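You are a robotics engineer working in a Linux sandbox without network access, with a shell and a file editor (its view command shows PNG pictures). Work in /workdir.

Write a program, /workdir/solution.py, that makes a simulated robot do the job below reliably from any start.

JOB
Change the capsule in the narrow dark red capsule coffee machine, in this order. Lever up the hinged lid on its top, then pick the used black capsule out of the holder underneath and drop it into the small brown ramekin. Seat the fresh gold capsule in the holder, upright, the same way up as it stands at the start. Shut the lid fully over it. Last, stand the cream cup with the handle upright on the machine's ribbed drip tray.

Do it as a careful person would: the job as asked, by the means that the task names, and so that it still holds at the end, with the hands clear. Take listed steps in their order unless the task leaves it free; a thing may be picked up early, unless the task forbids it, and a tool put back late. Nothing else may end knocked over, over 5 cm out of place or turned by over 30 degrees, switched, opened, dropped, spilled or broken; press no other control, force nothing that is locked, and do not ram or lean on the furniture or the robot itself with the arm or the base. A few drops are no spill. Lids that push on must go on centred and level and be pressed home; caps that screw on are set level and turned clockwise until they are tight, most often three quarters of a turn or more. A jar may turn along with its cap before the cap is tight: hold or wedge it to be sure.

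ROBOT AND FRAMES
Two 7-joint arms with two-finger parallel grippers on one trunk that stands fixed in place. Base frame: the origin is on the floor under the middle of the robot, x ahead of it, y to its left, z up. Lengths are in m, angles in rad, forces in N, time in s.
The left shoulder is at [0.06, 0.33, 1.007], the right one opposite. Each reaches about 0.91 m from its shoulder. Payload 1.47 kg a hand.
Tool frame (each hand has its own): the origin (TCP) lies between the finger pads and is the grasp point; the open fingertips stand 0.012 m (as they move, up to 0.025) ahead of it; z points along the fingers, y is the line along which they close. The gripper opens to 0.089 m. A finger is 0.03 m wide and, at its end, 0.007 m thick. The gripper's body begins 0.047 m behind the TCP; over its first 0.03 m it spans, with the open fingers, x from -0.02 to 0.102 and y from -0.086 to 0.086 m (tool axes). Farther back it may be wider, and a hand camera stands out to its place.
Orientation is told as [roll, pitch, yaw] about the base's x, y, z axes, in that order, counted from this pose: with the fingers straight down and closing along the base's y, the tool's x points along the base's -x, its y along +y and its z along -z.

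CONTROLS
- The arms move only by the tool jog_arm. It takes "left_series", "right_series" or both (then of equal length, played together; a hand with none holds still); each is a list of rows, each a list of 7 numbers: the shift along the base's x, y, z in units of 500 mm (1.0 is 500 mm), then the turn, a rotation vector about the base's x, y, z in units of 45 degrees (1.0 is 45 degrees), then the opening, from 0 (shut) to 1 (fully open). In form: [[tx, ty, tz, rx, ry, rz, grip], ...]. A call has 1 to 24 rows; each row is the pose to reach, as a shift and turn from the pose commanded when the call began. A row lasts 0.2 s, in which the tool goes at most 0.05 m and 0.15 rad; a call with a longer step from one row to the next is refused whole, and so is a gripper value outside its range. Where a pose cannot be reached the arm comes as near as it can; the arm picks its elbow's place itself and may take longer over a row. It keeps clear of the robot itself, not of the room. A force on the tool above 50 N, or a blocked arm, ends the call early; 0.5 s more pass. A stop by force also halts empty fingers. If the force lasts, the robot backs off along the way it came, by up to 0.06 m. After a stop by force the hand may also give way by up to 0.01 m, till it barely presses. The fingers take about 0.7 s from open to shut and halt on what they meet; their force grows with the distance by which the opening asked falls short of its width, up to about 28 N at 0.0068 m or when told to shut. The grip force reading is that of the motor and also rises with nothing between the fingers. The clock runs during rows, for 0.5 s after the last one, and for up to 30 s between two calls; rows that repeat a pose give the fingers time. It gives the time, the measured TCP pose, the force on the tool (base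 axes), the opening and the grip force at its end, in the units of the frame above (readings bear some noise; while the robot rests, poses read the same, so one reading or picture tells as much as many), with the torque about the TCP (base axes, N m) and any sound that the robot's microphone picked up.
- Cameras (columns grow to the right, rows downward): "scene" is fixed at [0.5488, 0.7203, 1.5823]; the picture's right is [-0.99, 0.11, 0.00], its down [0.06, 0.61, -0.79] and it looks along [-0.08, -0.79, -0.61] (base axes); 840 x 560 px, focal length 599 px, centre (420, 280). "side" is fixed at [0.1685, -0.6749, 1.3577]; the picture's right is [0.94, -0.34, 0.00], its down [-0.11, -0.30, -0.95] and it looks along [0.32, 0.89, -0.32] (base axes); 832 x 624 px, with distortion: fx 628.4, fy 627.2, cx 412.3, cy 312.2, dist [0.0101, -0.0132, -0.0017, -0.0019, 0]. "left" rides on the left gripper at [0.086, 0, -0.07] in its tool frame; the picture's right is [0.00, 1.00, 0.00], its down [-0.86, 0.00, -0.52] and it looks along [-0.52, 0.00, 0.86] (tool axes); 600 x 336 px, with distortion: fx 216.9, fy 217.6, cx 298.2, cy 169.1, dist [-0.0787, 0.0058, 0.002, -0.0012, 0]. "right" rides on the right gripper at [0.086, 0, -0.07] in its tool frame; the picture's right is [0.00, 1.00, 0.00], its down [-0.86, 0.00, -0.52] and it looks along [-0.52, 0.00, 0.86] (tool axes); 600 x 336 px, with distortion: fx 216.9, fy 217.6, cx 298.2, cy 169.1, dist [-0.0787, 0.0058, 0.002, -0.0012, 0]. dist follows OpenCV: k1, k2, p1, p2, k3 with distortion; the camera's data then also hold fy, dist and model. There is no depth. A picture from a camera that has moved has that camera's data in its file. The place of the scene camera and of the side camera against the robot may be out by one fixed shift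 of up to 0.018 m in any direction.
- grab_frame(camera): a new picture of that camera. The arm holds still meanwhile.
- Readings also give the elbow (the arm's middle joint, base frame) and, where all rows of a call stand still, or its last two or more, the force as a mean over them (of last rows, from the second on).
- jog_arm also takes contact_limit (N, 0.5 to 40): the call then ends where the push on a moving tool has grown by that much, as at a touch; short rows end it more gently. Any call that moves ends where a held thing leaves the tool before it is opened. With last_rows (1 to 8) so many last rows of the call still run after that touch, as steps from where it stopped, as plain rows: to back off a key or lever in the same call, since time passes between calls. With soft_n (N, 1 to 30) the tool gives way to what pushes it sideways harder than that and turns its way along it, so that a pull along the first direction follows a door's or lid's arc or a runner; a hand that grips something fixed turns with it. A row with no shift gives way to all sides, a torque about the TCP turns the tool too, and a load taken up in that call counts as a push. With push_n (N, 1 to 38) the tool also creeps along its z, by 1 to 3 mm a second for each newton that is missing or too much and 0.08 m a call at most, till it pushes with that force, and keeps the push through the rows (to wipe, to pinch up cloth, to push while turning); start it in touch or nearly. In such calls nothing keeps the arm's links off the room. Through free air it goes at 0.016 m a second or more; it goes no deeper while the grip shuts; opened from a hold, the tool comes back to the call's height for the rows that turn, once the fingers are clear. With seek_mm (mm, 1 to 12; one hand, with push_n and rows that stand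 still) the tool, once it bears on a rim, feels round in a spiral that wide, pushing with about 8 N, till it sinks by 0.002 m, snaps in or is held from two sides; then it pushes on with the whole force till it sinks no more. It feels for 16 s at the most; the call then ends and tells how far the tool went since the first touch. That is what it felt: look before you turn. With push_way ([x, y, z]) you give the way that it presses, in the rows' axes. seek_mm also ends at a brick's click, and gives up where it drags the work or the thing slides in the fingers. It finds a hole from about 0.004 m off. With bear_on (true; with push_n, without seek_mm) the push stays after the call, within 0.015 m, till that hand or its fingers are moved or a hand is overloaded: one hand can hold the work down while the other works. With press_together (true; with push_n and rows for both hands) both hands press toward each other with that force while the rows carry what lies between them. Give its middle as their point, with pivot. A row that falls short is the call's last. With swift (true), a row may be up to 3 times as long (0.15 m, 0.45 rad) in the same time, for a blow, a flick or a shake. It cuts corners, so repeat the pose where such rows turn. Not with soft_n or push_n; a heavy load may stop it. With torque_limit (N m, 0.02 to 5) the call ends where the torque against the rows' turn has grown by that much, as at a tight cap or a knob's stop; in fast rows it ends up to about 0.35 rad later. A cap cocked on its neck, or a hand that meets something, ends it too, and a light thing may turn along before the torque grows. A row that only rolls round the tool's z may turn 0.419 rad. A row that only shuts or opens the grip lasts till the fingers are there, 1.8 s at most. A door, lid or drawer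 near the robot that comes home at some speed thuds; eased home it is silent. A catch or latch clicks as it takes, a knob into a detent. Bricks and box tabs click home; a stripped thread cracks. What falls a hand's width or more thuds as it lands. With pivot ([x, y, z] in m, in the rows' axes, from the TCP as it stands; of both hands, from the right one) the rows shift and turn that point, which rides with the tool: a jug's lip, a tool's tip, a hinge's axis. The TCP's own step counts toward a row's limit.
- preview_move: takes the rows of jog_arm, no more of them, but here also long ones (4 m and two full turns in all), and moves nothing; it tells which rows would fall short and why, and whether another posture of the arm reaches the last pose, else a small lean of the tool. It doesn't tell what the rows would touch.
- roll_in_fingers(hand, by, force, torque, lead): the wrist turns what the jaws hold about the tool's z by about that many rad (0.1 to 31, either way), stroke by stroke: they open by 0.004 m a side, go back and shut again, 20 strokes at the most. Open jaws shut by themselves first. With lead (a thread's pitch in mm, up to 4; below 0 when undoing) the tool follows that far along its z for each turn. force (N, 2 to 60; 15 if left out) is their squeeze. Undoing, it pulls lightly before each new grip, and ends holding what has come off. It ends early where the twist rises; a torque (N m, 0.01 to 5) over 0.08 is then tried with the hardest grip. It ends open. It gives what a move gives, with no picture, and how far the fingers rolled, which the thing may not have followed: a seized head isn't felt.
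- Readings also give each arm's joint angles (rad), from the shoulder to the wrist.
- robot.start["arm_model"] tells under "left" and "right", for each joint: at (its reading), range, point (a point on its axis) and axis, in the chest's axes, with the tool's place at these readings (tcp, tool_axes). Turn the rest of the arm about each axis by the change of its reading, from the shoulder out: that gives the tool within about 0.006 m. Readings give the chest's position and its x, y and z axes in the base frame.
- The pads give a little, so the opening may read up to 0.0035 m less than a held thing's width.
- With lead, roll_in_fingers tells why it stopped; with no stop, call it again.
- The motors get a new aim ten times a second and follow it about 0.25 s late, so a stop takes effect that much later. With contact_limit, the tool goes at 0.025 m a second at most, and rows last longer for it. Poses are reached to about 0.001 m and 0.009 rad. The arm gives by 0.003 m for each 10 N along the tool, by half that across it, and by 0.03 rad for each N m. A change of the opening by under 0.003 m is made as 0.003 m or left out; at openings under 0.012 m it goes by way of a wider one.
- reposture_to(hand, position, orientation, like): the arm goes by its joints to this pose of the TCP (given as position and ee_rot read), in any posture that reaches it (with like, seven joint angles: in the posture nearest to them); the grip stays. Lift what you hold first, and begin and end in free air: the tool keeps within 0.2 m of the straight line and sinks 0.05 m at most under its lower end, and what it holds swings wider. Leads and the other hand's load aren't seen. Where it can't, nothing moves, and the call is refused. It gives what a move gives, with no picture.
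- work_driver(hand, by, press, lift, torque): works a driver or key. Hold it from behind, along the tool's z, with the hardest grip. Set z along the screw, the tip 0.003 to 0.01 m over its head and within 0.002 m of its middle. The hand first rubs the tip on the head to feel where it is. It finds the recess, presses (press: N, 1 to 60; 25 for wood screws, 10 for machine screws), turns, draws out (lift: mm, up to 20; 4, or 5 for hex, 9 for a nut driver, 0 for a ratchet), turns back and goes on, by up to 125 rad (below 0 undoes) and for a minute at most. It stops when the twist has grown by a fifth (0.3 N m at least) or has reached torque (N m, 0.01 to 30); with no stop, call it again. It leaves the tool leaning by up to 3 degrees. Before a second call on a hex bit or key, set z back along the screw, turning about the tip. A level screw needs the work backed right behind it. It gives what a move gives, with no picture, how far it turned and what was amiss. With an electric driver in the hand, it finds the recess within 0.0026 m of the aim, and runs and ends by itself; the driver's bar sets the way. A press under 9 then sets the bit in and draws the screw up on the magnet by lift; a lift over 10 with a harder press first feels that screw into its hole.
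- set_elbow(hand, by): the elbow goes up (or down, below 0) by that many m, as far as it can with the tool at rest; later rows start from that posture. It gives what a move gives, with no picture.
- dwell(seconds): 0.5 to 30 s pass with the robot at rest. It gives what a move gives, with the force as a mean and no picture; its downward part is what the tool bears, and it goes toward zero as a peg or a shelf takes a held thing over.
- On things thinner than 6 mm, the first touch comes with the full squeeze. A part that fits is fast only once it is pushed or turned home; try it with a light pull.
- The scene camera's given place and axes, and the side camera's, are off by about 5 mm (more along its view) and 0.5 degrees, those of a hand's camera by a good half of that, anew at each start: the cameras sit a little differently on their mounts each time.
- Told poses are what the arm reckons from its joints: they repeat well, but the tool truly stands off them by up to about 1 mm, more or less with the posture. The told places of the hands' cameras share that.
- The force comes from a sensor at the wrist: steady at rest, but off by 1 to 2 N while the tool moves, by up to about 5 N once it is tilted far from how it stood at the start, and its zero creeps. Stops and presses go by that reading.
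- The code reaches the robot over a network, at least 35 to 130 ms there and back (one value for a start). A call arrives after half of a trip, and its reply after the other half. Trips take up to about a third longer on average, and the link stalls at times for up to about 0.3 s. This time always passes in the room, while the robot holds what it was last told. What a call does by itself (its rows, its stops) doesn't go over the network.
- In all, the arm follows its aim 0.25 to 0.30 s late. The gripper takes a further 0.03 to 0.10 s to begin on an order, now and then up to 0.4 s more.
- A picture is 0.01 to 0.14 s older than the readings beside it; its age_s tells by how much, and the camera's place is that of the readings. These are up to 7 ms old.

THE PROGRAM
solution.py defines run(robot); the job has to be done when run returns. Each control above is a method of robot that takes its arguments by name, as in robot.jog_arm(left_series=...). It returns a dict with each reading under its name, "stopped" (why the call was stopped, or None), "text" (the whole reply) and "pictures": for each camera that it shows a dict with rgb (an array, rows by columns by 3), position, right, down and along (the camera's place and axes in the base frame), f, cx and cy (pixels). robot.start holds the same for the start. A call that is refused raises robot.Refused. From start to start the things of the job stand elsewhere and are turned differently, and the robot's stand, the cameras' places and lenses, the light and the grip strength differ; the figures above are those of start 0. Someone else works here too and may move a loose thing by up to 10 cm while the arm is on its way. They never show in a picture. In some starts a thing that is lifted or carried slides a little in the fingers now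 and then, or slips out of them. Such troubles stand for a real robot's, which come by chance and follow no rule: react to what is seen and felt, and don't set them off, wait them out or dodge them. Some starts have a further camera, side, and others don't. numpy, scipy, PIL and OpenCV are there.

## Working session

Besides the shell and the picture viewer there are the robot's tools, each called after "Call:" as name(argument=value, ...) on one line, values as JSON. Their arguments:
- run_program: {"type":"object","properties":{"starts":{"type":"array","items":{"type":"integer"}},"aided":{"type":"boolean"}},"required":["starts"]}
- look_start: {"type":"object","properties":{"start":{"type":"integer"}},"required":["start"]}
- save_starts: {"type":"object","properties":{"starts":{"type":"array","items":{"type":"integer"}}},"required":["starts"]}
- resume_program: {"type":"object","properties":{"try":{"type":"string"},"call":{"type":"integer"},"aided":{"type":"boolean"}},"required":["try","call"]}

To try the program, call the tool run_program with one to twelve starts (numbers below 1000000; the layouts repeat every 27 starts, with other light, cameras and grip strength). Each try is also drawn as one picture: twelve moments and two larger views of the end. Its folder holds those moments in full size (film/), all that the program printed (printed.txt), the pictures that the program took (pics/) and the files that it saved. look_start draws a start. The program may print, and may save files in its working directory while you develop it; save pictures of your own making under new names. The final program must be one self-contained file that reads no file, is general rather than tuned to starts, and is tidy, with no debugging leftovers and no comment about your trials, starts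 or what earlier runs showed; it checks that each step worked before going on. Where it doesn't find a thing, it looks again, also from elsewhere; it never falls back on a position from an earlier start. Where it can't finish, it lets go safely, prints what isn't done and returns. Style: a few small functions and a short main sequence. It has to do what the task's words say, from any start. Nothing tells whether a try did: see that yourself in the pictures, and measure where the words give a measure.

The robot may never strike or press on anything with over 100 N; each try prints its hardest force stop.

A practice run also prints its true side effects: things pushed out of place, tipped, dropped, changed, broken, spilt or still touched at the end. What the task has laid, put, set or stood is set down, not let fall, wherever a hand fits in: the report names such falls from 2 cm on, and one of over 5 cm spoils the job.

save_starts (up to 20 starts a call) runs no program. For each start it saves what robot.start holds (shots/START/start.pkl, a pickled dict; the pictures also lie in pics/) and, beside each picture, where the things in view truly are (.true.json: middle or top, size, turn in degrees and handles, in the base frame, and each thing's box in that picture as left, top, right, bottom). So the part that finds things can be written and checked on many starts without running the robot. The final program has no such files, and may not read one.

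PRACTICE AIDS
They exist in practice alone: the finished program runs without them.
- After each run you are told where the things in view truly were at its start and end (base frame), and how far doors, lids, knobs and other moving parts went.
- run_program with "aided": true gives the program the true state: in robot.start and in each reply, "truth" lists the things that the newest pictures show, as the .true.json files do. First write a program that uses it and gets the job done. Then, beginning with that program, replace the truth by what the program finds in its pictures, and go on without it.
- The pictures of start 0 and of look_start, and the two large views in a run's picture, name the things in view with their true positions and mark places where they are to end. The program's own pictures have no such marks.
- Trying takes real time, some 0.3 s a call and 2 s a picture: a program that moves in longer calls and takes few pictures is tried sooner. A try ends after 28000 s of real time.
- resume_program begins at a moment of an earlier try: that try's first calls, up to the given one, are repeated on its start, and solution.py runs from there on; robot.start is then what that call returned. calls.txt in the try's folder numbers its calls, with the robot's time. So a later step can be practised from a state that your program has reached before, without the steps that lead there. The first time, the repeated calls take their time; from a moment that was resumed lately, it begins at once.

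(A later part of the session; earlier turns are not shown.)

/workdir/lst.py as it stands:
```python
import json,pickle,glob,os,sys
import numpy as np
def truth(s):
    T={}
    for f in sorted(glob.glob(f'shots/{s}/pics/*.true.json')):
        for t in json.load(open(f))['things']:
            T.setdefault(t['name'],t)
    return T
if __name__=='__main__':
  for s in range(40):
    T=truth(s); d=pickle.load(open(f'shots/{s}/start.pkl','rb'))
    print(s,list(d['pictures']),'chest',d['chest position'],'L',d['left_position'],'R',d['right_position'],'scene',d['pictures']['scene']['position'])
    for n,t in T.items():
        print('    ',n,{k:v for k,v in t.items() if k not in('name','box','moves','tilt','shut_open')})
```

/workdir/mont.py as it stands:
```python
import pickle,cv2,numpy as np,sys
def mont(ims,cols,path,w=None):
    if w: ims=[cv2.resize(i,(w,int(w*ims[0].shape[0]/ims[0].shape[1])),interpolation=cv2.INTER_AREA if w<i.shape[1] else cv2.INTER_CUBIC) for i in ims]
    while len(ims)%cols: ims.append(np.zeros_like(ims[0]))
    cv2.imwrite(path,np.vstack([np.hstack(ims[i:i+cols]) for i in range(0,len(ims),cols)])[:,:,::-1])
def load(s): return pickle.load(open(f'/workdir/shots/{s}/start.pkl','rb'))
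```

View /workdir/v/a.png

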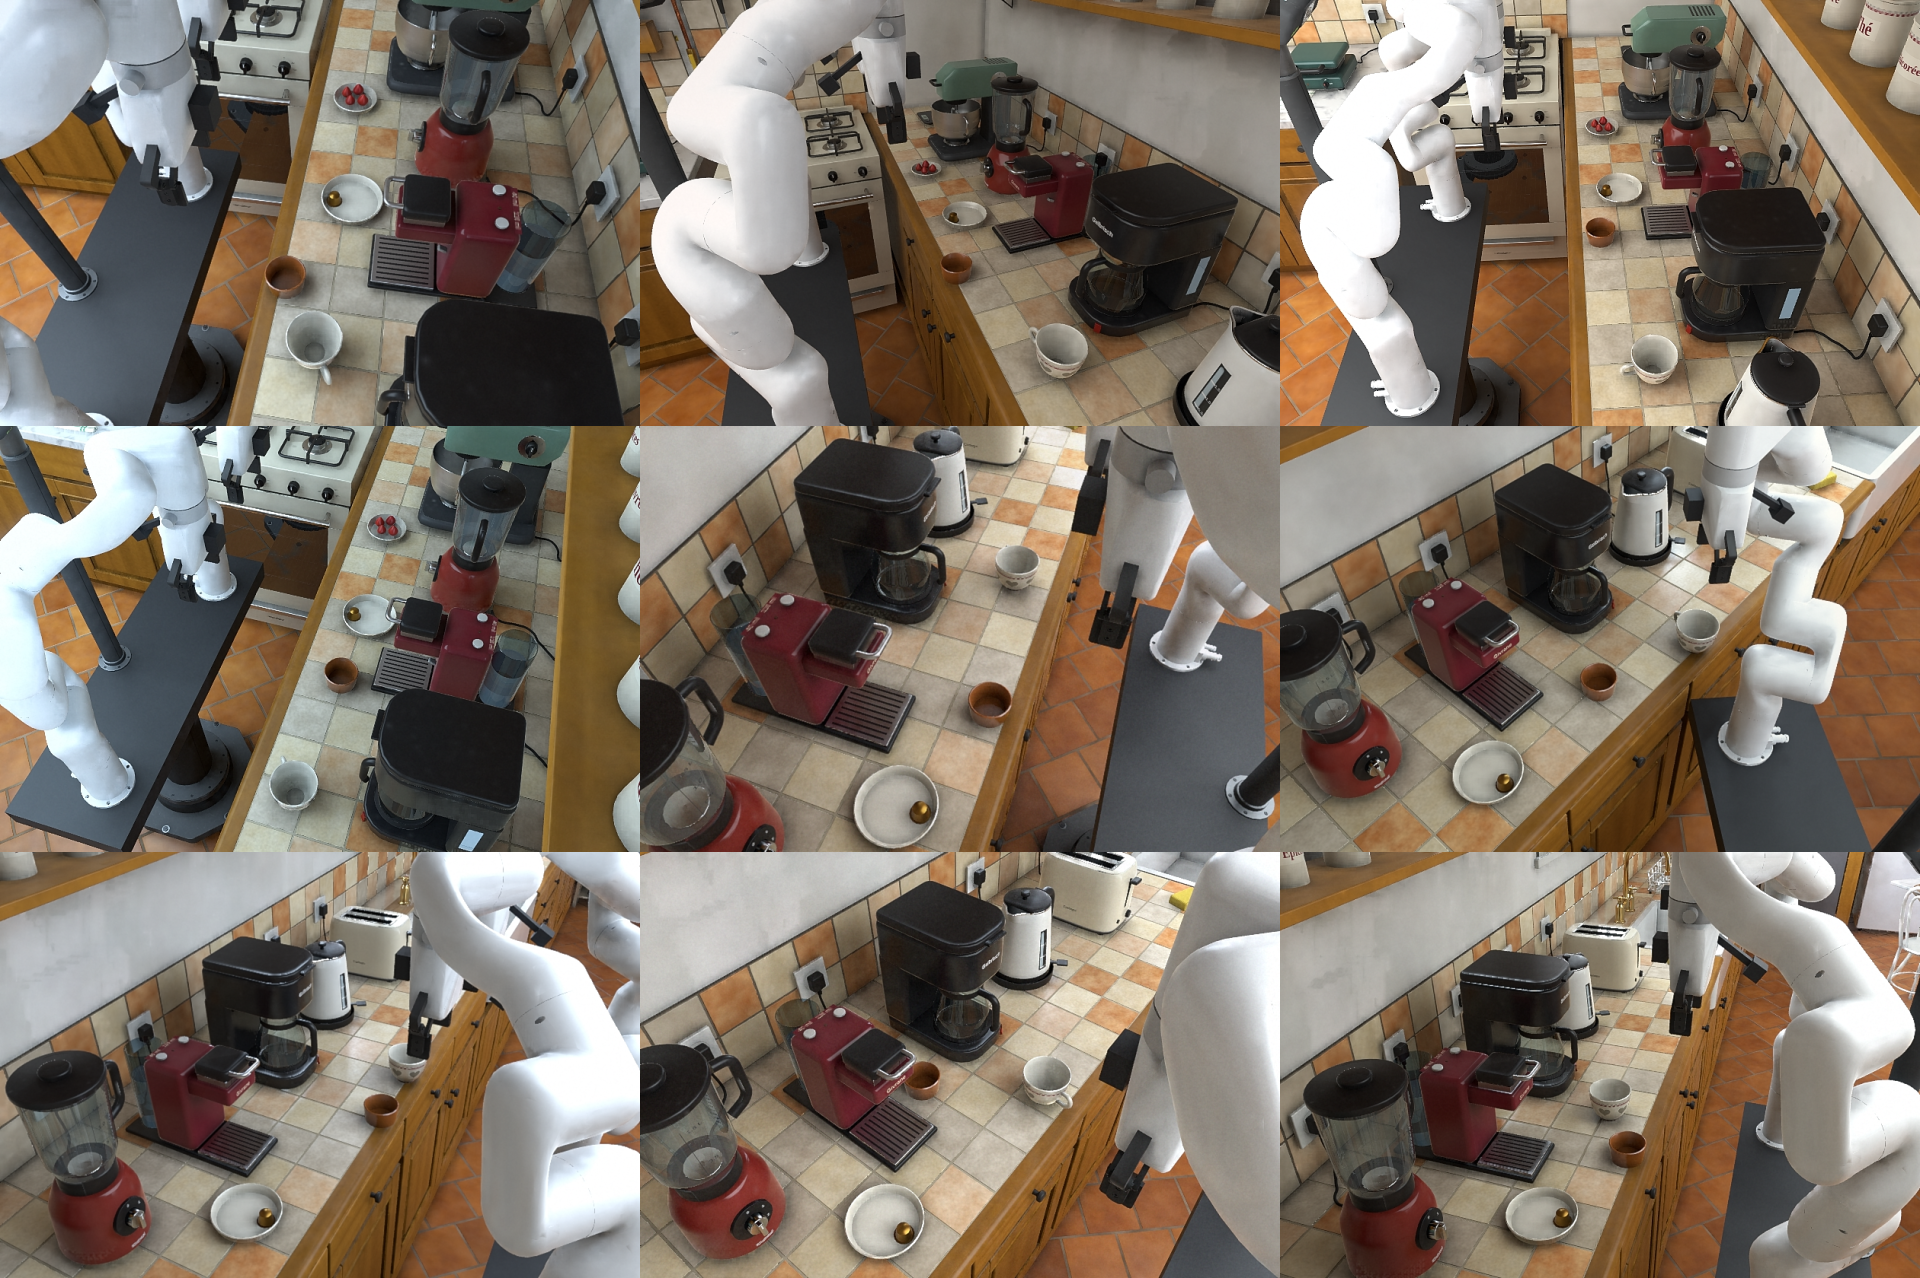

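View /workdir/v/b.png

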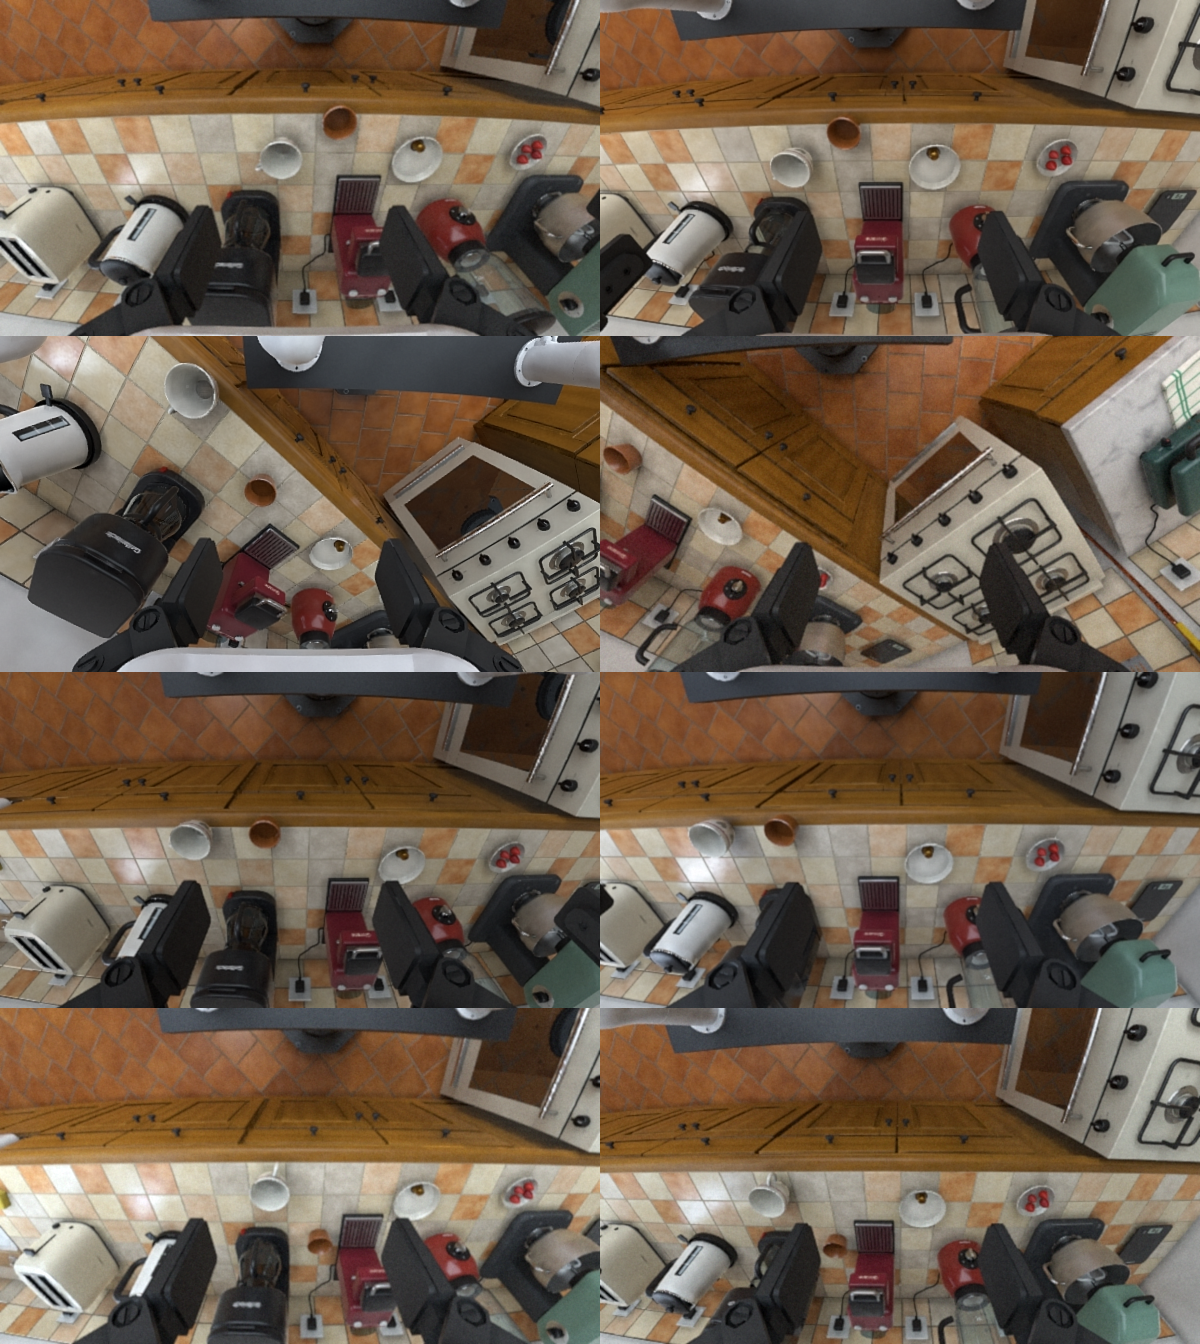

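```bash
cd /workdir; cat > tab.py <<'E'
from lst import *
from mont import *
for s in range(27):
    T=truth(s); h=np.array(T['capsule holder']['top']); yaw=np.radians(T['capsule holder']['yaw']+90)
    R=np.array([[np.cos(yaw),np.sin(yaw)],[-np.sin(yaw),np.cos(yaw)]])
    f=lambda n:np.round(R@(np.array(T[n]['centre'])[:2]-h[:2]),3)
    print(s,h[:2],round(np.degrees(yaw)),'ram',f('ramekin'),'cup',f('breakfast cup'),T['breakfast cup']['yaw']-round(np.degrees(yaw)),'cap',f('coffee capsule'))
ims=[]
for s in [0,1,11,23,15,20,35,9]:
  for c in ['scene','side']:
    T={t['name']:t for t in json.load(open(f'shots/{s}/pics/000_{c}.true.json'))['things']}
    if 'capsule machine lid' not in T: continue
    b=T['capsule machine lid']['box']; cx=(b[0]+b[2])//2; cy=(b[1]+b[3])//2+45
    im=load(s)['pictures'][c]['rgb']
    ims.append(cv2.resize(cv2.getRectSubPix(im,(220,220),(cx,cy)),(480,480),interpolation=cv2.INTER_CUBIC))
mont(ims[:12],4,'v/a.png')
E
python3 tab.py
```

```text
0 [0.685 0.14 ] 0 ram [-0.21  -0.098] cup [-0.207 -0.308] 11.0 cap [-0.175  0.145]
1 [0.635 0.09 ] 0 ram [-0.244 -0.078] cup [-0.156 -0.229] -61.0 cap [-0.175  0.145]
2 [0.685 0.04 ] 0 ram [-0.247 -0.092] cup [-0.153 -0.409] 112.0 cap [-0.175  0.145]
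3 [0.685 0.04 ] 0 ram [-0.099 -0.176] cup [-0.189 -0.308] 6.0 cap [-0.175  0.145]
4 [0.635 0.14 ] 0 ram [-0.219 -0.066] cup [-0.104 -0.476] -78.0 cap [-0.175  0.145]
5 [0.735 0.09 ] 0 ram [-0.205 -0.047] cup [-0.133 -0.481] -166.0 cap [-0.175  0.145]
6 [0.685 0.14 ] 0 ram [-0.214 -0.037] cup [-0.226 -0.371] -25.0 cap [-0.175  0.145]
7 [0.685 0.04 ] 0 ram [-0.115 -0.29 ] cup [-0.242 -0.412] 107.0 cap [-0.175  0.145]
8 [0.685 0.09 ] 0 ram [-0.155 -0.059] cup [-0.18 -0.36] 129.0 cap [-0.175  0.145]
9 [0.685 0.09 ] 0 ram [-0.247 -0.089] cup [-0.154 -0.514] 119.0 cap [-0.175  0.145]
10 [0.635 0.09 ] 0 ram [-0.089 -0.162] cup [-0.196 -0.46 ] -134.0 cap [-0.175  0.145]
11 [0.635 0.14 ] 0 ram [-0.222 -0.084] cup [-0.163 -0.454] -57.0 cap [-0.175  0.145]
12 [0.685 0.04 ] 0 ram [-0.097 -0.164] cup [-0.226 -0.168] -110.0 cap [-0.175  0.145]
13 [0.685 0.14 ] 0 ram [-0.182 -0.179] cup [-0.194 -0.463] 15.0 cap [-0.175  0.145]
14 [0.685 0.09 ] 0 ram [-0.191 -0.022] cup [-0.136 -0.488] -143.0 cap [-0.175  0.145]
15 [0.635 0.09 ] 0 ram [-0.243 -0.001] cup [-0.158 -0.351] 83.0 cap [-0.175  0.145]
16 [ 0.619 -0.421] -45 ram [-0.158 -0.158] cup [-0.233 -0.409] -13.0 cap [-0.175  0.146]
17 [0.685 0.14 ] 0 ram [-0.23  -0.041] cup [-0.205 -0.456] -150.0 cap [-0.175  0.145]
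18 [0.685 0.09 ] 0 ram [-0.153 -0.123] cup [-0.187 -0.507] 115.0 cap [-0.175  0.145]
19 [0.685 0.09 ] 0 ram [-0.198 -0.169] cup [-0.198 -0.432] 32.0 cap [-0.175  0.145]
20 [0.685 0.14 ] 0 ram [-0.149 -0.168] cup [-0.164 -0.332] -66.0 cap [-0.175  0.145]
21 [0.735 0.09 ] 0 ram [-0.207 -0.072] cup [-0.208 -0.413] 156.0 cap [-0.175  0.145]
22 [0.735 0.04 ] 0 ram [-0.253 -0.244] cup [-0.246 -0.44 ] -74.0 cap [-0.175  0.145]
23 [0.735 0.09 ] 0 ram [ 0.021 -0.132] cup [-0.218 -0.269] 165.0 cap [-0.175  0.145]
24 [0.735 0.14 ] 0 ram [-0.166 -0.135] cup [-0.17  -0.461] 178.0 cap [-0.175  0.145]
25 [0.735 0.04 ] 0 ram [-0.155 -0.03 ] cup [-0.174 -0.304] -98.0 cap [-0.175  0.145]
26 [0.685 0.14 ] 0 ram [-0.153 -0.168] cup [-0.162 -0.376] -86.0 cap [-0.175  0.145]
```

View /workdir/v/a.png

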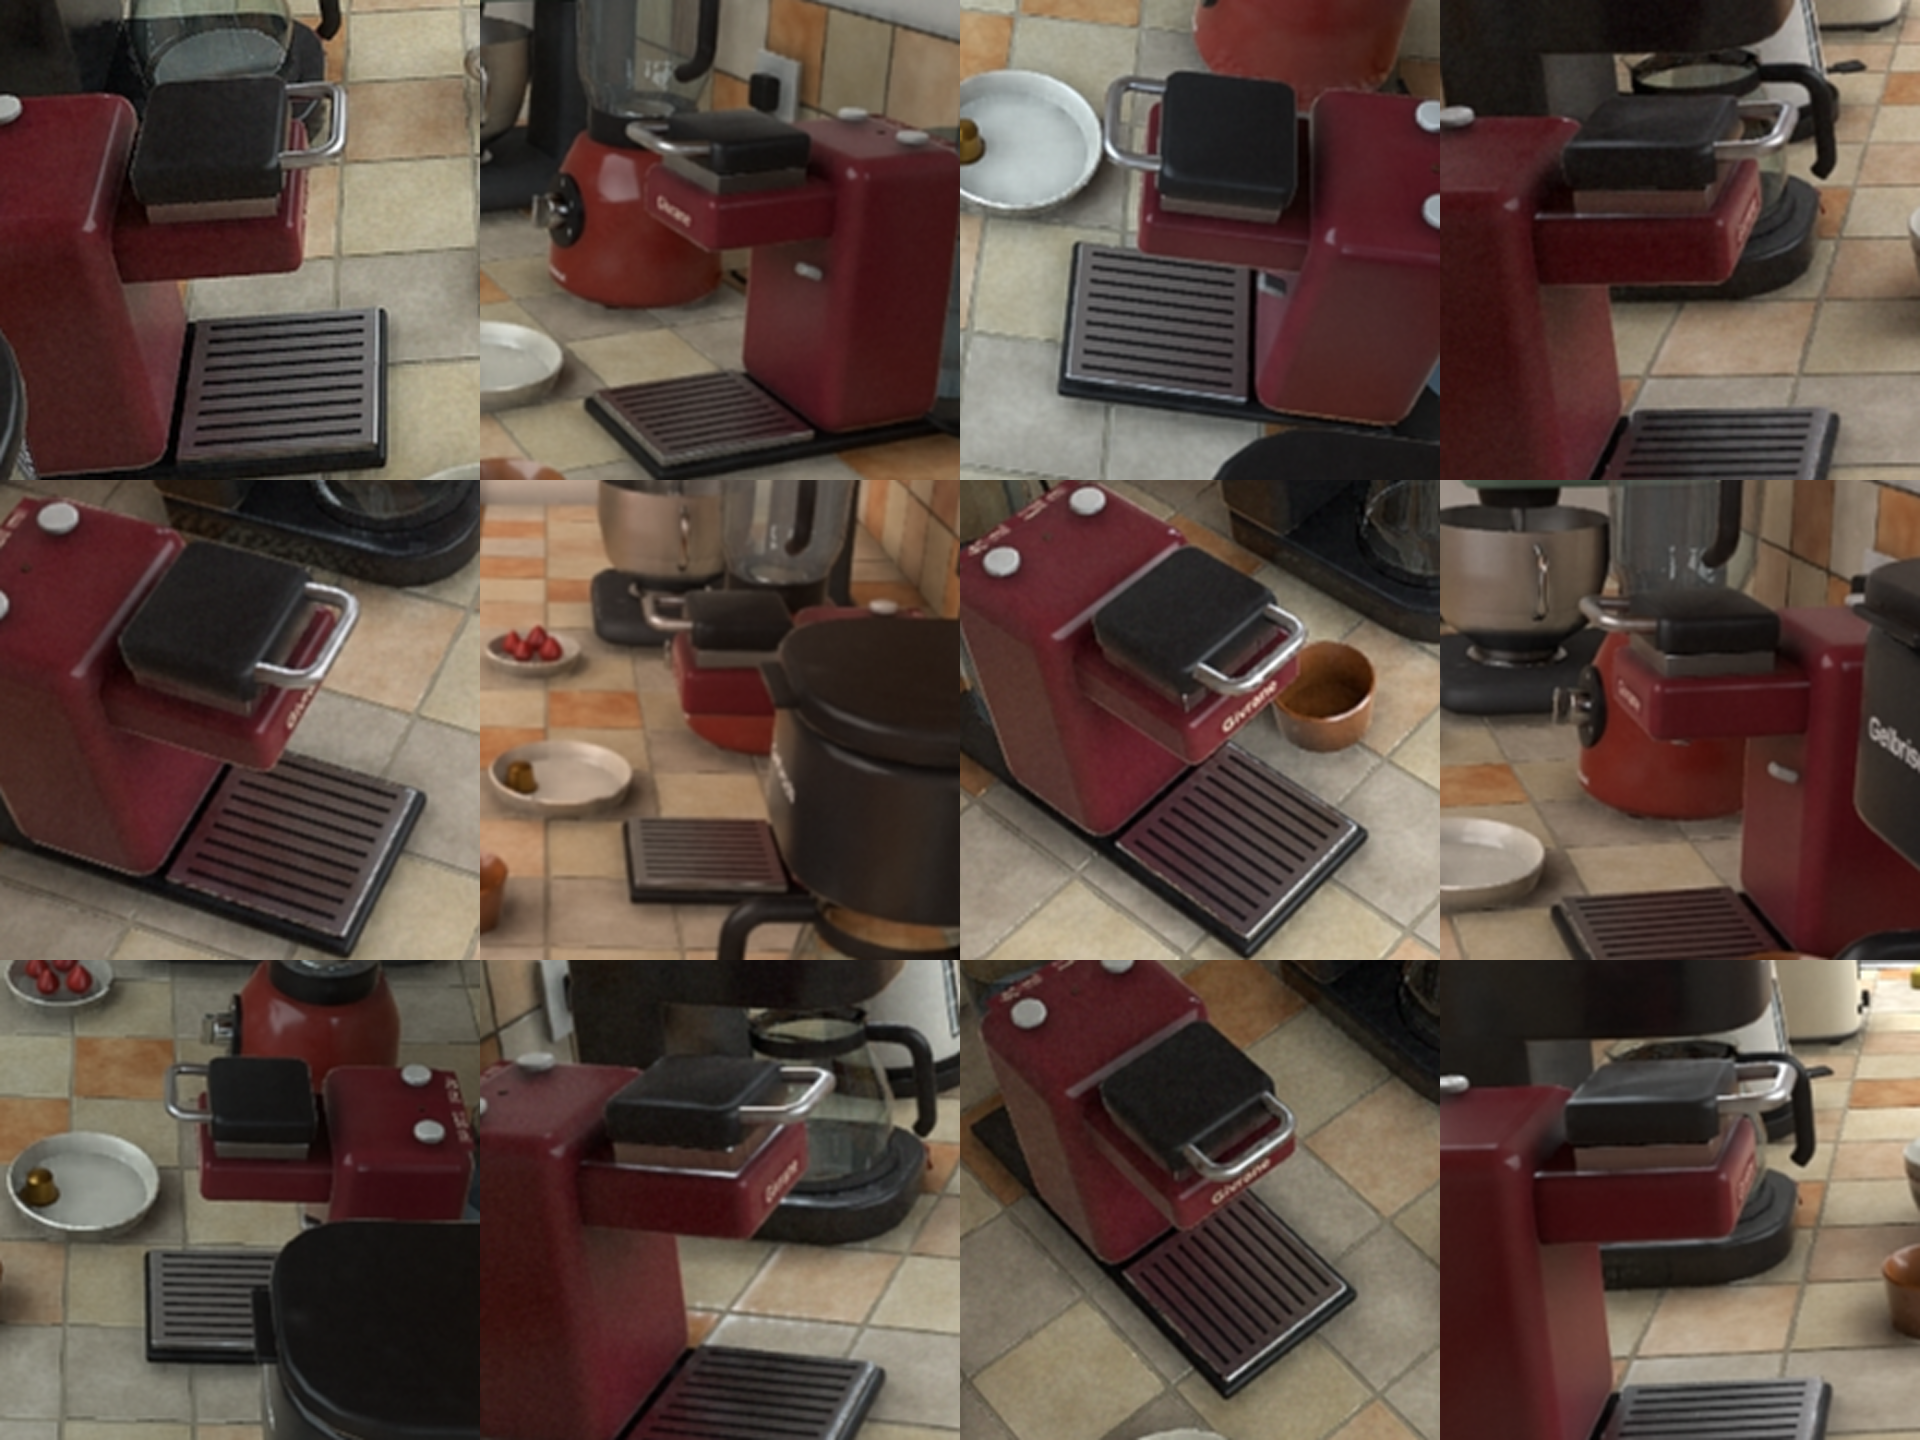

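```bash
cd /workdir; cat > geo.py <<'E'
import numpy as np,cv2
def proj(c,P):
    P=np.asarray(P,float).reshape(-1,3)-np.array(c['position'])
    R=np.array([c['right'],c['down'],c['along']]); q=P@R.T
    x,y=q[:,0]/q[:,2],q[:,1]/q[:,2]
    if 'dist' in c:
        k1,k2,p1,p2,k3=c['dist']; r=x*x+y*y; g=1+k1*r+k2*r*r+k3*r**3
        x,y=x*g+2*p1*x*y+p2*(r+2*x*x),y*g+p1*(r+2*y*y)+2*p2*x*y
    return np.c_[c['f']*x+c['cx'],c.get('fy',c['f'])*y+c['cy']]
def ray(c,px):
    K=np.array([[c['f'],0,c['cx']],[0,c.get('fy',c['f']),c['cy']],[0,0,1]])
    n=cv2.undistortPointsIter(np.asarray(px,float).reshape(-1,1,2),K,np.array(c.get('dist',[0]*5),float),None,None,(3,30,1e-9)).reshape(-1,2)
    return np.c_[n,np.ones(len(n))]@np.array([c['right'],c['down'],c['along']])
def onplane(c,px,ax,val):
    d=ray(c,px);o=np.array(c['position']);return o+d*((val-o[ax])/d[:,ax])[:,None]
def ortho(c,o,ex,ey,w,h,res):
    "picture resampled on plane; o top-left"
    X,Y=np.meshgrid(np.arange(int(w/res))*res,np.arange(int(h/res))*res)
    P=np.array(o)+X[...,None]*np.array(ex)+Y[...,None]*np.array(ey)
    p=proj(c,P).reshape(*X.shape,2).astype(np.float32)
    return cv2.remap(c['rgb'],p[...,0],p[...,1],cv2.INTER_CUBIC)
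def grid(im,res,x0,y0,sx=1,sy=-1,step=0.02):
    im=im.copy();h,w=im.shape[:2]
    ov=im.copy()
    for k in range(-200,200):
        x=int(round((k*step-x0)*sx/res)); y=int(round((k*step-y0)*sy/res))
        if 0<=x<w: cv2.line(ov,(x,0),(x,h),(0,255,255),1); cv2.putText(im,f'{k*step*1000:.0f}',(x+1,12),0,.38,(255,255,0),1);cv2.putText(ov,f'{k*step*1000:.0f}',(x+1,12),0,.38,(255,255,0),1)
        if 0<=y<h: cv2.line(ov,(0,y),(w,y),(0,255,255),1); cv2.putText(im,f'{k*step*1000:.0f}',(1,y-1),0,.38,(255,255,0),1);cv2.putText(ov,f'{k*step*1000:.0f}',(1,y-1),0,.38,(255,255,0),1)
    return cv2.addWeighted(im,.7,ov,.3,0)
E
cat > t.py <<'E'
from lst import *
from mont import *
from geo import *
ims=[]
for s in range(40):
    d=load(s)
    for c in ['side','scene']:
        p=d['pictures'][c]; h='left' if p['position'][1]>0 else 'right'
        t=np.array(d[h+'_position']); px=proj(p,[t+[0,0,.2],t])
        v=t-p['position']; v/=np.linalg.norm(v)
        if px[0,1]>0 and abs(v[0])<.3: ims.append((-abs(v[1]),s,c,h))
ims.sort(); print(ims[:8]); out=[]
for _,s,c,h in ims[:3]:
    d=load(s);t=np.array(d[h+'_position'])
    out.append(grid(ortho(d['pictures'][c],t+[-.14,0,.26],[1,0,0],[0,0,-1],.28,.3,.0005),.0005,-.14,.26))
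cups=[]
for s in range(40):
    d=load(s);T=truth(s);p=d['pictures']['side'];t=np.array(T['breakfast cup']['centre']);yaw=np.radians(T['breakfast cup']['yaw'])
    v=t-p['position']; n=np.linalg.norm(v);v/=n
    if any(x['name']=='breakfast cup' for x in json.load(open(f'shots/{s}/pics/000_side.true.json'))['things']): cups.append((abs(v[0]*np.cos(yaw)+v[1]*np.sin(yaw))+n*.5,s))
cups.sort(); print(cups[:4]);o2=[]
for _,s in cups[:3]:
    d=load(s);T=truth(s);p=d['pictures']['side'];t=np.array(T['breakfast cup']['centre']);yaw=np.radians(T['breakfast cup']['yaw'])
    e=np.array([np.cos(yaw),np.sin(yaw),0]);t[2]=.86
    o2.append(grid(ortho(p,t-.084*e+[0,0,.13],e,[0,0,-1],.168,.18,.0003),.0003,-.084,.13,step=.01)[:600,:560])
mont([cv2.resize(o,(560,600)) for o in out+o2],3,'v/a.png')
E
python3 t.py
```

```text
[(np.float64(-0.9655757013614457), 39, 'side', 'right'), (np.float64(-0.9058299813922325), 14, 'scene', 'right'), (np.float64(-0.8979268559662559), 32, 'scene', 'right'), (np.float64(-0.8883547851081828), 28, 'scene', 'left'), (np.float64(-0.8724958115921418), 18, 'scene', 'right'), (np.float64(-0.8627098525634905), 34, 'scene', 'right'), (np.float64(-0.8608076153790047), 17, 'scene', 'right'), (np.float64(-0.8446985894333172), 13, 'scene', 'right')]
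[(np.float64(0.46283582685749824), 23), (np.float64(0.7445134437784119), 27), (np.float64(0.7745721032737689), 38), (np.float64(0.8112786795383892), 24)]
```

View /workdir/v/a.png

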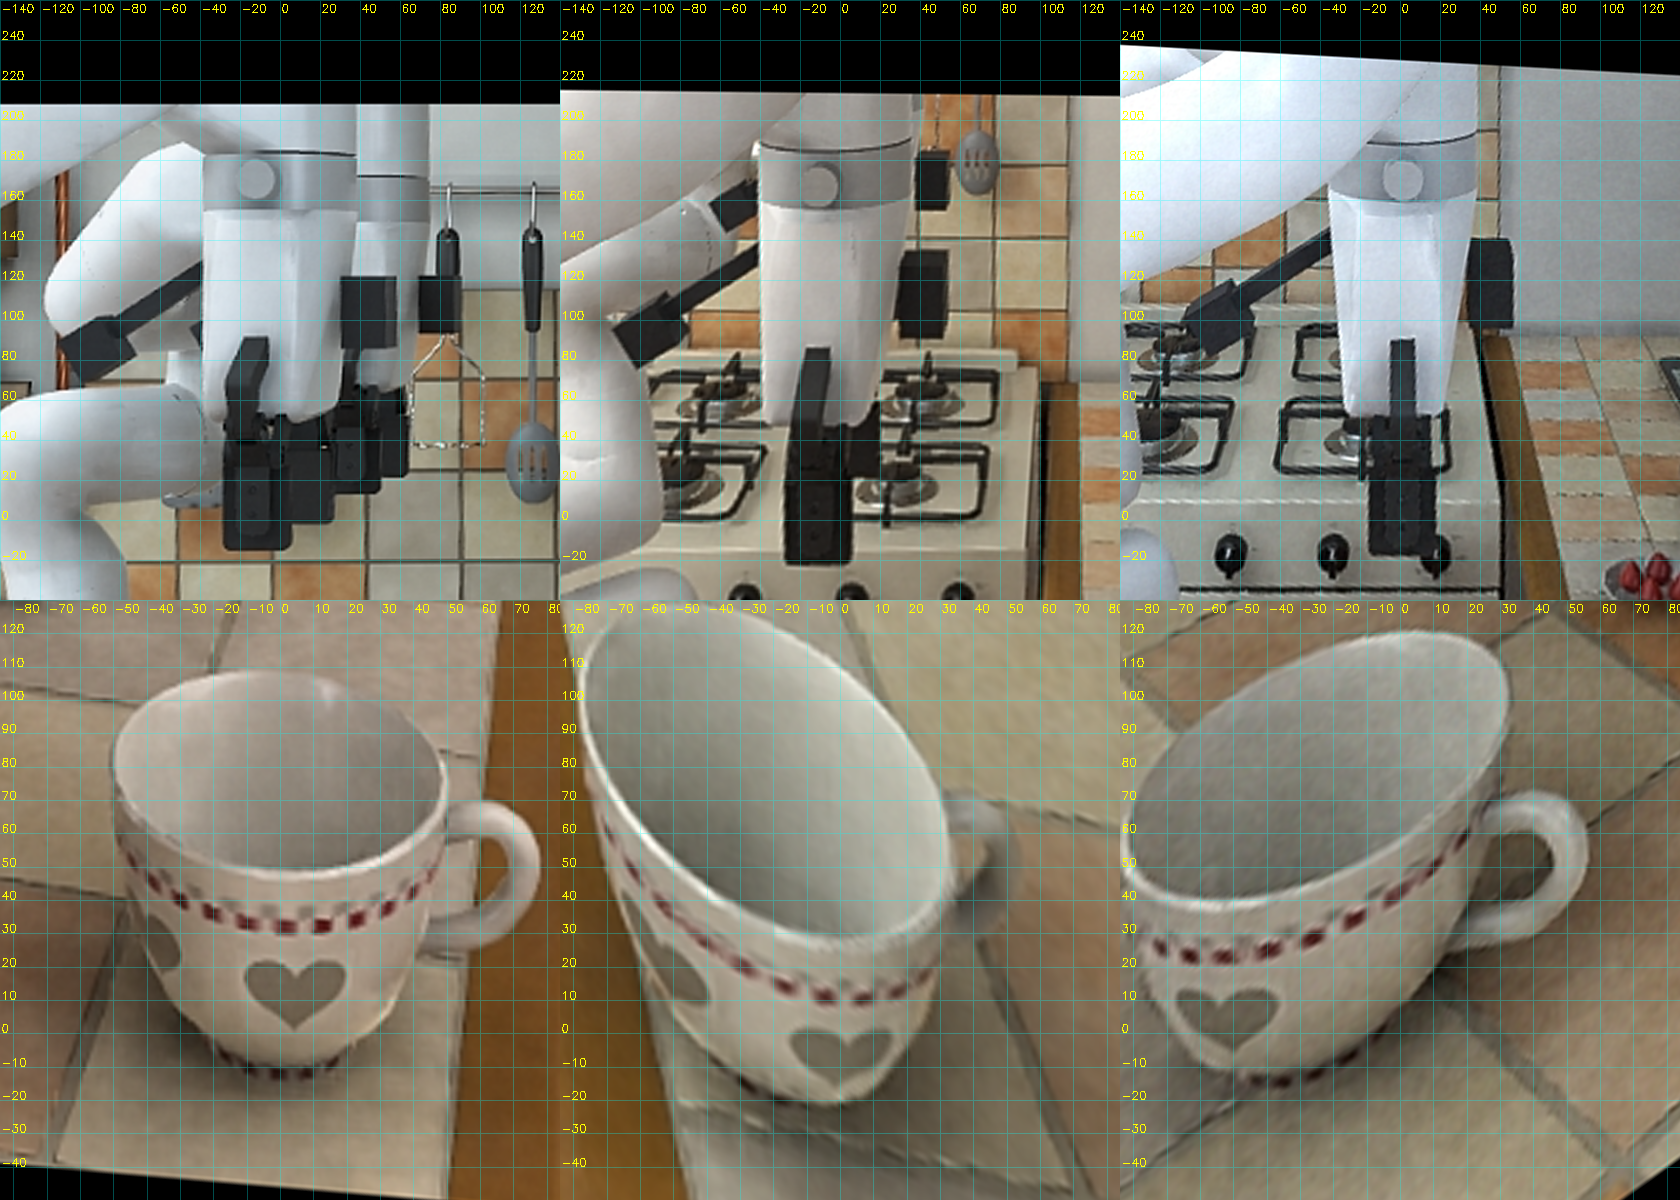

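```bash
cd /workdir; cat > kin.py <<'E'
import numpy as np,pickle
from scipy.spatial.transform import Rotation as Rot
from scipy.optimize import least_squares
M=pickle.load(open('/workdir/shots/0/start.pkl','rb'))['arm_model']
R0=np.diag([-1.,1,-1])
def tool(yaw,tilt,roll=0):
    "tilt>0: fingers point forward along azimuth yaw; roll about tool z (deg)"
    return (Rot.from_euler('ZY',[yaw,-tilt],degrees=True).as_matrix()@R0@Rot.from_euler('z',roll,degrees=True).as_matrix())
def fk(h,q,all=False):
    m=M[h];R=np.eye(3);t=np.zeros(3);pts=[];ax=[]
    for i in range(7):
        a=np.array(m['axis'][i]);p=np.array(m['point'][i])
        pts.append(R@p+t+[0,0,1.007]);ax.append(R@a)
        r=Rot.from_rotvec(a/np.linalg.norm(a)*(q[i]-m['at'][i])).as_matrix()
        t=t+R@(p-r@p);R=R@r
    P=R@np.array(m['tcp'])+t+[0,0,1.007];Q=R@np.array(m['tool_axes']).T
    return (P,Q,np.array(pts),np.array(ax)) if all else (P,Q)
def ik(h,p,R,q0=None,n=150):
    m=M[h];q=np.array(m['at'] if q0 is None else q0,float);lo,hi=np.array(m['range']).T
    for _ in range(n):
        P,Q,pts,ax=fk(h,q,True)
        e=np.r_[p-P,.3*Rot.from_matrix(R@Q.T).as_rotvec()]
        if np.linalg.norm(e)<2e-4:break
        J=np.vstack([np.cross(ax,P-pts).T,.3*ax.T])
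        d=J.T@np.linalg.solve(J@J.T+3e-4*np.eye(6),e)
        q=np.clip(q+d/max(1,np.abs(d).max()/.2),lo,hi)
    return q,np.linalg.norm(e)
if __name__=='__main__':
    np.set_printoptions(precision=2,suppress=True)
    for h,p in [('left',[.735,.04,1.10]),('left',[.735,.14,1.10]),('left',[.685,.04,1.10]),('left',[.735,.04,1.16]),('left',[.57,-.25,.9]),('left',[.756,-.042,.9]),('left',[.482,-.204,.9]),('right',[.65,.14,.93])]:
        for yaw in (0,-20,-40) if h=='left' else (0,20,40):
            print(h,p,yaw,[(t,round(float(ik(h,np.array(p),tool(yaw,t))[1])*1000)) for t in (0,10,20,30,40,50)], ik(h,np.array(p),tool(yaw,30))[0])
E
python3 kin.py
```

```text
left [0.735, 0.04, 1.1] 0 [(0, 72), (10, 40), (20, 8), (30, 0), (40, 0), (50, 0)] [ 0.64  0.62 -0.3   1.01 -0.05  1.05 -2.69]
left [0.735, 0.04, 1.1] -20 [(0, 72), (10, 38), (20, 4), (30, 0), (40, 0), (50, 0)] [ 0.4   0.55  0.02  1.11 -0.06  0.96 -3.05]
left [0.735, 0.04, 1.1] -40 [(0, 126), (10, 101), (20, 68), (30, 3), (40, 0), (50, 0)] [-0.27  1.    1.48  1.   -1.08  1.28 -3.05]
left [0.735, 0.14, 1.1] 0 [(0, 48), (10, 16), (20, 0), (30, 0), (40, 0), (50, 0)] [ 0.62  0.44 -0.41  1.31  0.03  0.92 -2.87]
left [0.735, 0.14, 1.1] -20 [(0, 64), (10, 40), (20, 0), (30, 0), (40, 0), (50, 0)] [-0.2   0.46  0.64  1.33 -0.32  0.91 -3.05]
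left [0.735, 0.14, 1.1] -40 [(0, 148), (10, 122), (20, 43), (30, 11), (40, 2), (50, 0)] [-0.54  1.18  1.83  1.18 -1.31  1.42 -3.05]
left [0.685, 0.04, 1.1] 0 [(0, 41), (10, 9), (20, 0), (30, 0), (40, 0), (50, 0)] [ 0.72  0.4  -0.29  1.33 -0.15  0.95 -2.6 ]
left [0.685, 0.04, 1.1] -20 [(0, 41), (10, 6), (20, 0), (30, 0), (40, 0), (50, 0)] [ 0.57  0.35 -0.15  1.41  0.01  0.86 -3.05]
left [0.685, 0.04, 1.1] -40 [(0, 95), (10, 64), (20, 1), (30, 0), (40, 0), (50, 0)] [-0.44  0.71  1.29  1.35 -0.72  1.04 -3.05]
left [0.735, 0.04, 1.16] 0 [(0, 96), (10, 63), (20, 30), (30, 0), (40, 0), (50, 0)] [ 0.57  0.78 -0.29  0.55  0.    1.34 -2.73]
left [0.735, 0.04, 1.16] -20 [(0, 96), (10, 61), (20, 26), (30, 0), (40, 0), (50, 0)] [ 0.39  0.64  0.06  0.78 -0.08  1.19 -3.05]
left [0.735, 0.04, 1.16] -40 [(0, 144), (10, 120), (20, 91), (30, 32), (40, 1), (50, 0)] [-0.03  1.05  1.69  0.62 -1.32  1.53 -3.05]
left [0.57, -0.25, 0.9] 0 [(0, 49), (10, 26), (20, 4), (30, 0), (40, 0), (50, 0)] [ 0.98  1.   -0.05  0.87 -0.45  1.01 -1.99]
left [0.57, -0.25, 0.9] -20 [(0, 49), (10, 19), (20, 0), (30, 0), (40, 0), (50, 0)] [ 0.94  0.85 -0.06  1.15 -0.34  0.71 -2.36]
left [0.57, -0.25, 0.9] -40 [(0, 49), (10, 14), (20, 0), (30, 0), (40, 0), (50, 0)] [ 0.89  0.8  -0.04  1.27 -0.11  0.56 -2.89]
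left [0.756, -0.042, 0.9] 0 [(0, 62), (10, 31), (20, 2), (30, 0), (40, 0), (50, 0)] [ 0.68  0.95 -0.24  1.01 -0.12  0.75 -2.49]
left [0.756, -0.042, 0.9] -20 [(0, 62), (10, 27), (20, 0), (30, 0), (40, 0), (50, 0)] [ 0.63  0.89 -0.2   1.14  0.11  0.61 -3.02]
left [0.756, -0.042, 0.9] -40 [(0, 100), (10, 86), (20, 16), (30, 0), (40, 0), (50, 0)] [ 0.03  1.05  0.81  1.09 -0.76  0.75 -3.05]
left [0.482, -0.204, 0.9] 0 [(0, 0), (10, 0), (20, 0), (30, 0), (40, 0), (50, 0)] [ 0.99  0.6   0.03  1.52 -0.63  0.83 -1.74]
left [0.482, -0.204, 0.9] -20 [(0, 0), (10, 0), (20, 0), (30, 0), (40, 0), (50, 0)] [ 0.98  0.52 -0.03  1.69 -0.54  0.56 -2.12]
left [0.482, -0.204, 0.9] -40 [(0, 0), (10, 0), (20, 0), (30, 0), (40, 0), (50, 0)] [ 0.96  0.49 -0.05  1.79 -0.24  0.36 -2.72]
right [0.65, 0.14, 0.93] 0 [(0, 40), (10, 13), (20, 0), (30, 0), (40, 0), (50, 0)] [ 0.68  0.79  0.12  1.15 -0.57  0.88 -2.09]
right [0.65, 0.14, 0.93] 20 [(0, 40), (10, 6), (20, 0), (30, 0), (40, 0), (50, 0)] [ 0.62  0.72  0.13  1.32 -0.42  0.65 -2.52]
right [0.65, 0.14, 0.93] 40 [(0, 51), (10, 18), (20, 0), (30, 0), (40, 0), (50, 0)] [ 0.51  0.7   0.22  1.37 -0.21  0.56 -3.05]
```

```bash
cd /workdir; cat > devlib.py <<'E'
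import numpy as np, cv2, pickle, time, os
from scipy.spatial.transform import Rotation as Rot
np.set_printoptions(precision=4,suppress=True,linewidth=200)
DOWN=np.diag([-1.,1,-1])
def tool(yaw,tilt,roll=0):
    return (Rot.from_euler('ZY',[yaw,-tilt],degrees=True).as_matrix()@DOWN@Rot.from_euler('z',roll,degrees=True).as_matrix())
class Arm:
    def __init__(s,robot,side):
        s.robot,s.side=robot,side; s.read(robot.start); s.p,s.R=s.mp,s.mR; s.grip=min(1,s.gap/.089)
    def read(s,r):
        s.last=r; s.mp=np.array(r[s.side+'_position']); s.mR=Rot.from_euler('xyz',r[s.side+'_ee_rot']).as_matrix()@DOWN
        s.gap=r[s.side+'_finger_gap']; s.F=np.array(r[s.side+'_ft_force'])
    def go(s,*way,step=.045,turn=.14,verbose=True,**kw):
        poses=[];p,R,g=s.p,s.R,s.grip
        for w in way:
            p1=p if w[0] is None else np.array(w[0],float); R1=R if len(w)<2 or w[1] is None else w[1]; g1=g if len(w)<3 else w[2]
            rv=Rot.from_matrix(R1@R.T).as_rotvec(); n=max(1,int(np.ceil(max(np.linalg.norm(p1-p)/step,np.linalg.norm(rv)/turn))))
            for k in range(1,n+1): poses.append((p+(p1-p)*k/n,Rot.from_rotvec(rv*k/n).as_matrix()@R,g1))
            p,R,g=p1,R1,g1
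        for i in range(0,len(poses),24):
            ch=poses[i:i+24]
            rows=[[*map(float,(p-s.p)/.5),*map(float,Rot.from_matrix(R@s.R.T).as_rotvec()/(np.pi/4)),float(g)] for p,R,g in ch]
            r=s.robot.jog_arm(**{s.side+'_series':rows},**kw); s.read(r); s.p,s.R,s.grip=ch[-1]
            e=s.mp-s.p
            if verbose: print(s.side,'t',r['t'],'p',s.mp,'err',np.round(e*1000,1),np.round(np.degrees(Rot.from_matrix(s.mR@s.R.T).magnitude()),1),'F',s.F,'gap',s.gap,r[s.side+'_gripper_force'],'q',np.round(r[s.side+'_joint angles'],2),r['stopped'],[ (k,r[k]) for k in r if 'sound' in k])
            if r['stopped'] or np.linalg.norm(e)>.008:
                s.p,s.R=s.mp,s.mR
                if r['stopped']: return r
        return r
N=[0]
def shot(robot,cam,name):
    r=robot.grab_frame(camera=cam); p=dict(r['pictures'][cam]); p['truth']=r.get('truth'); p['reply']={k:v for k,v in r.items() if k not in('pictures','truth')}
    pickle.dump(p,open(f'{name}.pkl','wb')); return p
def T(r): return {t['name']:t for t in r['truth']}
E
cat > e.py <<'E'
def run(robot):
    print(os.getcwd(), os.path.exists('/workdir/kin.py'))
    t=T(robot.start); H=np.array(t['capsule holder']['top']); L=Arm(robot,'left'); R=Arm(robot,'right')
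    r=R.go(([.3,-.3,1.3],))
    print(r['text']); print([k for k in r], list(r.get('pictures',[])))
    L.go((H+[-.10,0,.2],tool(0,0)))
    L.go((H+[-.04,0,.12],tool(0,0))); shot(robot,'left','m0')
    L.go((H+[-.06,0,.07],tool(0,0))); shot(robot,'left','m1')
    L.go((H+[-.06,0,.12],tool(0,0)))
    L.go((H+[-.01,0,.12],tool(0,-15))); shot(robot,'left','m2')
    L.go((H+[-.14,0,.08],tool(0,30))); shot(robot,'left','m3')
    L.go((H+[-.14,0,-.04],tool(0,55))); shot(robot,'left','m4')
    r=robot.preview_move(left_series=[[.2,0,0,0,0,0,1],[.9,0,0,0,0,0,1]]); print(r)
E
cat devlib.py e.py > solution.py
```

```text
(no output)
```

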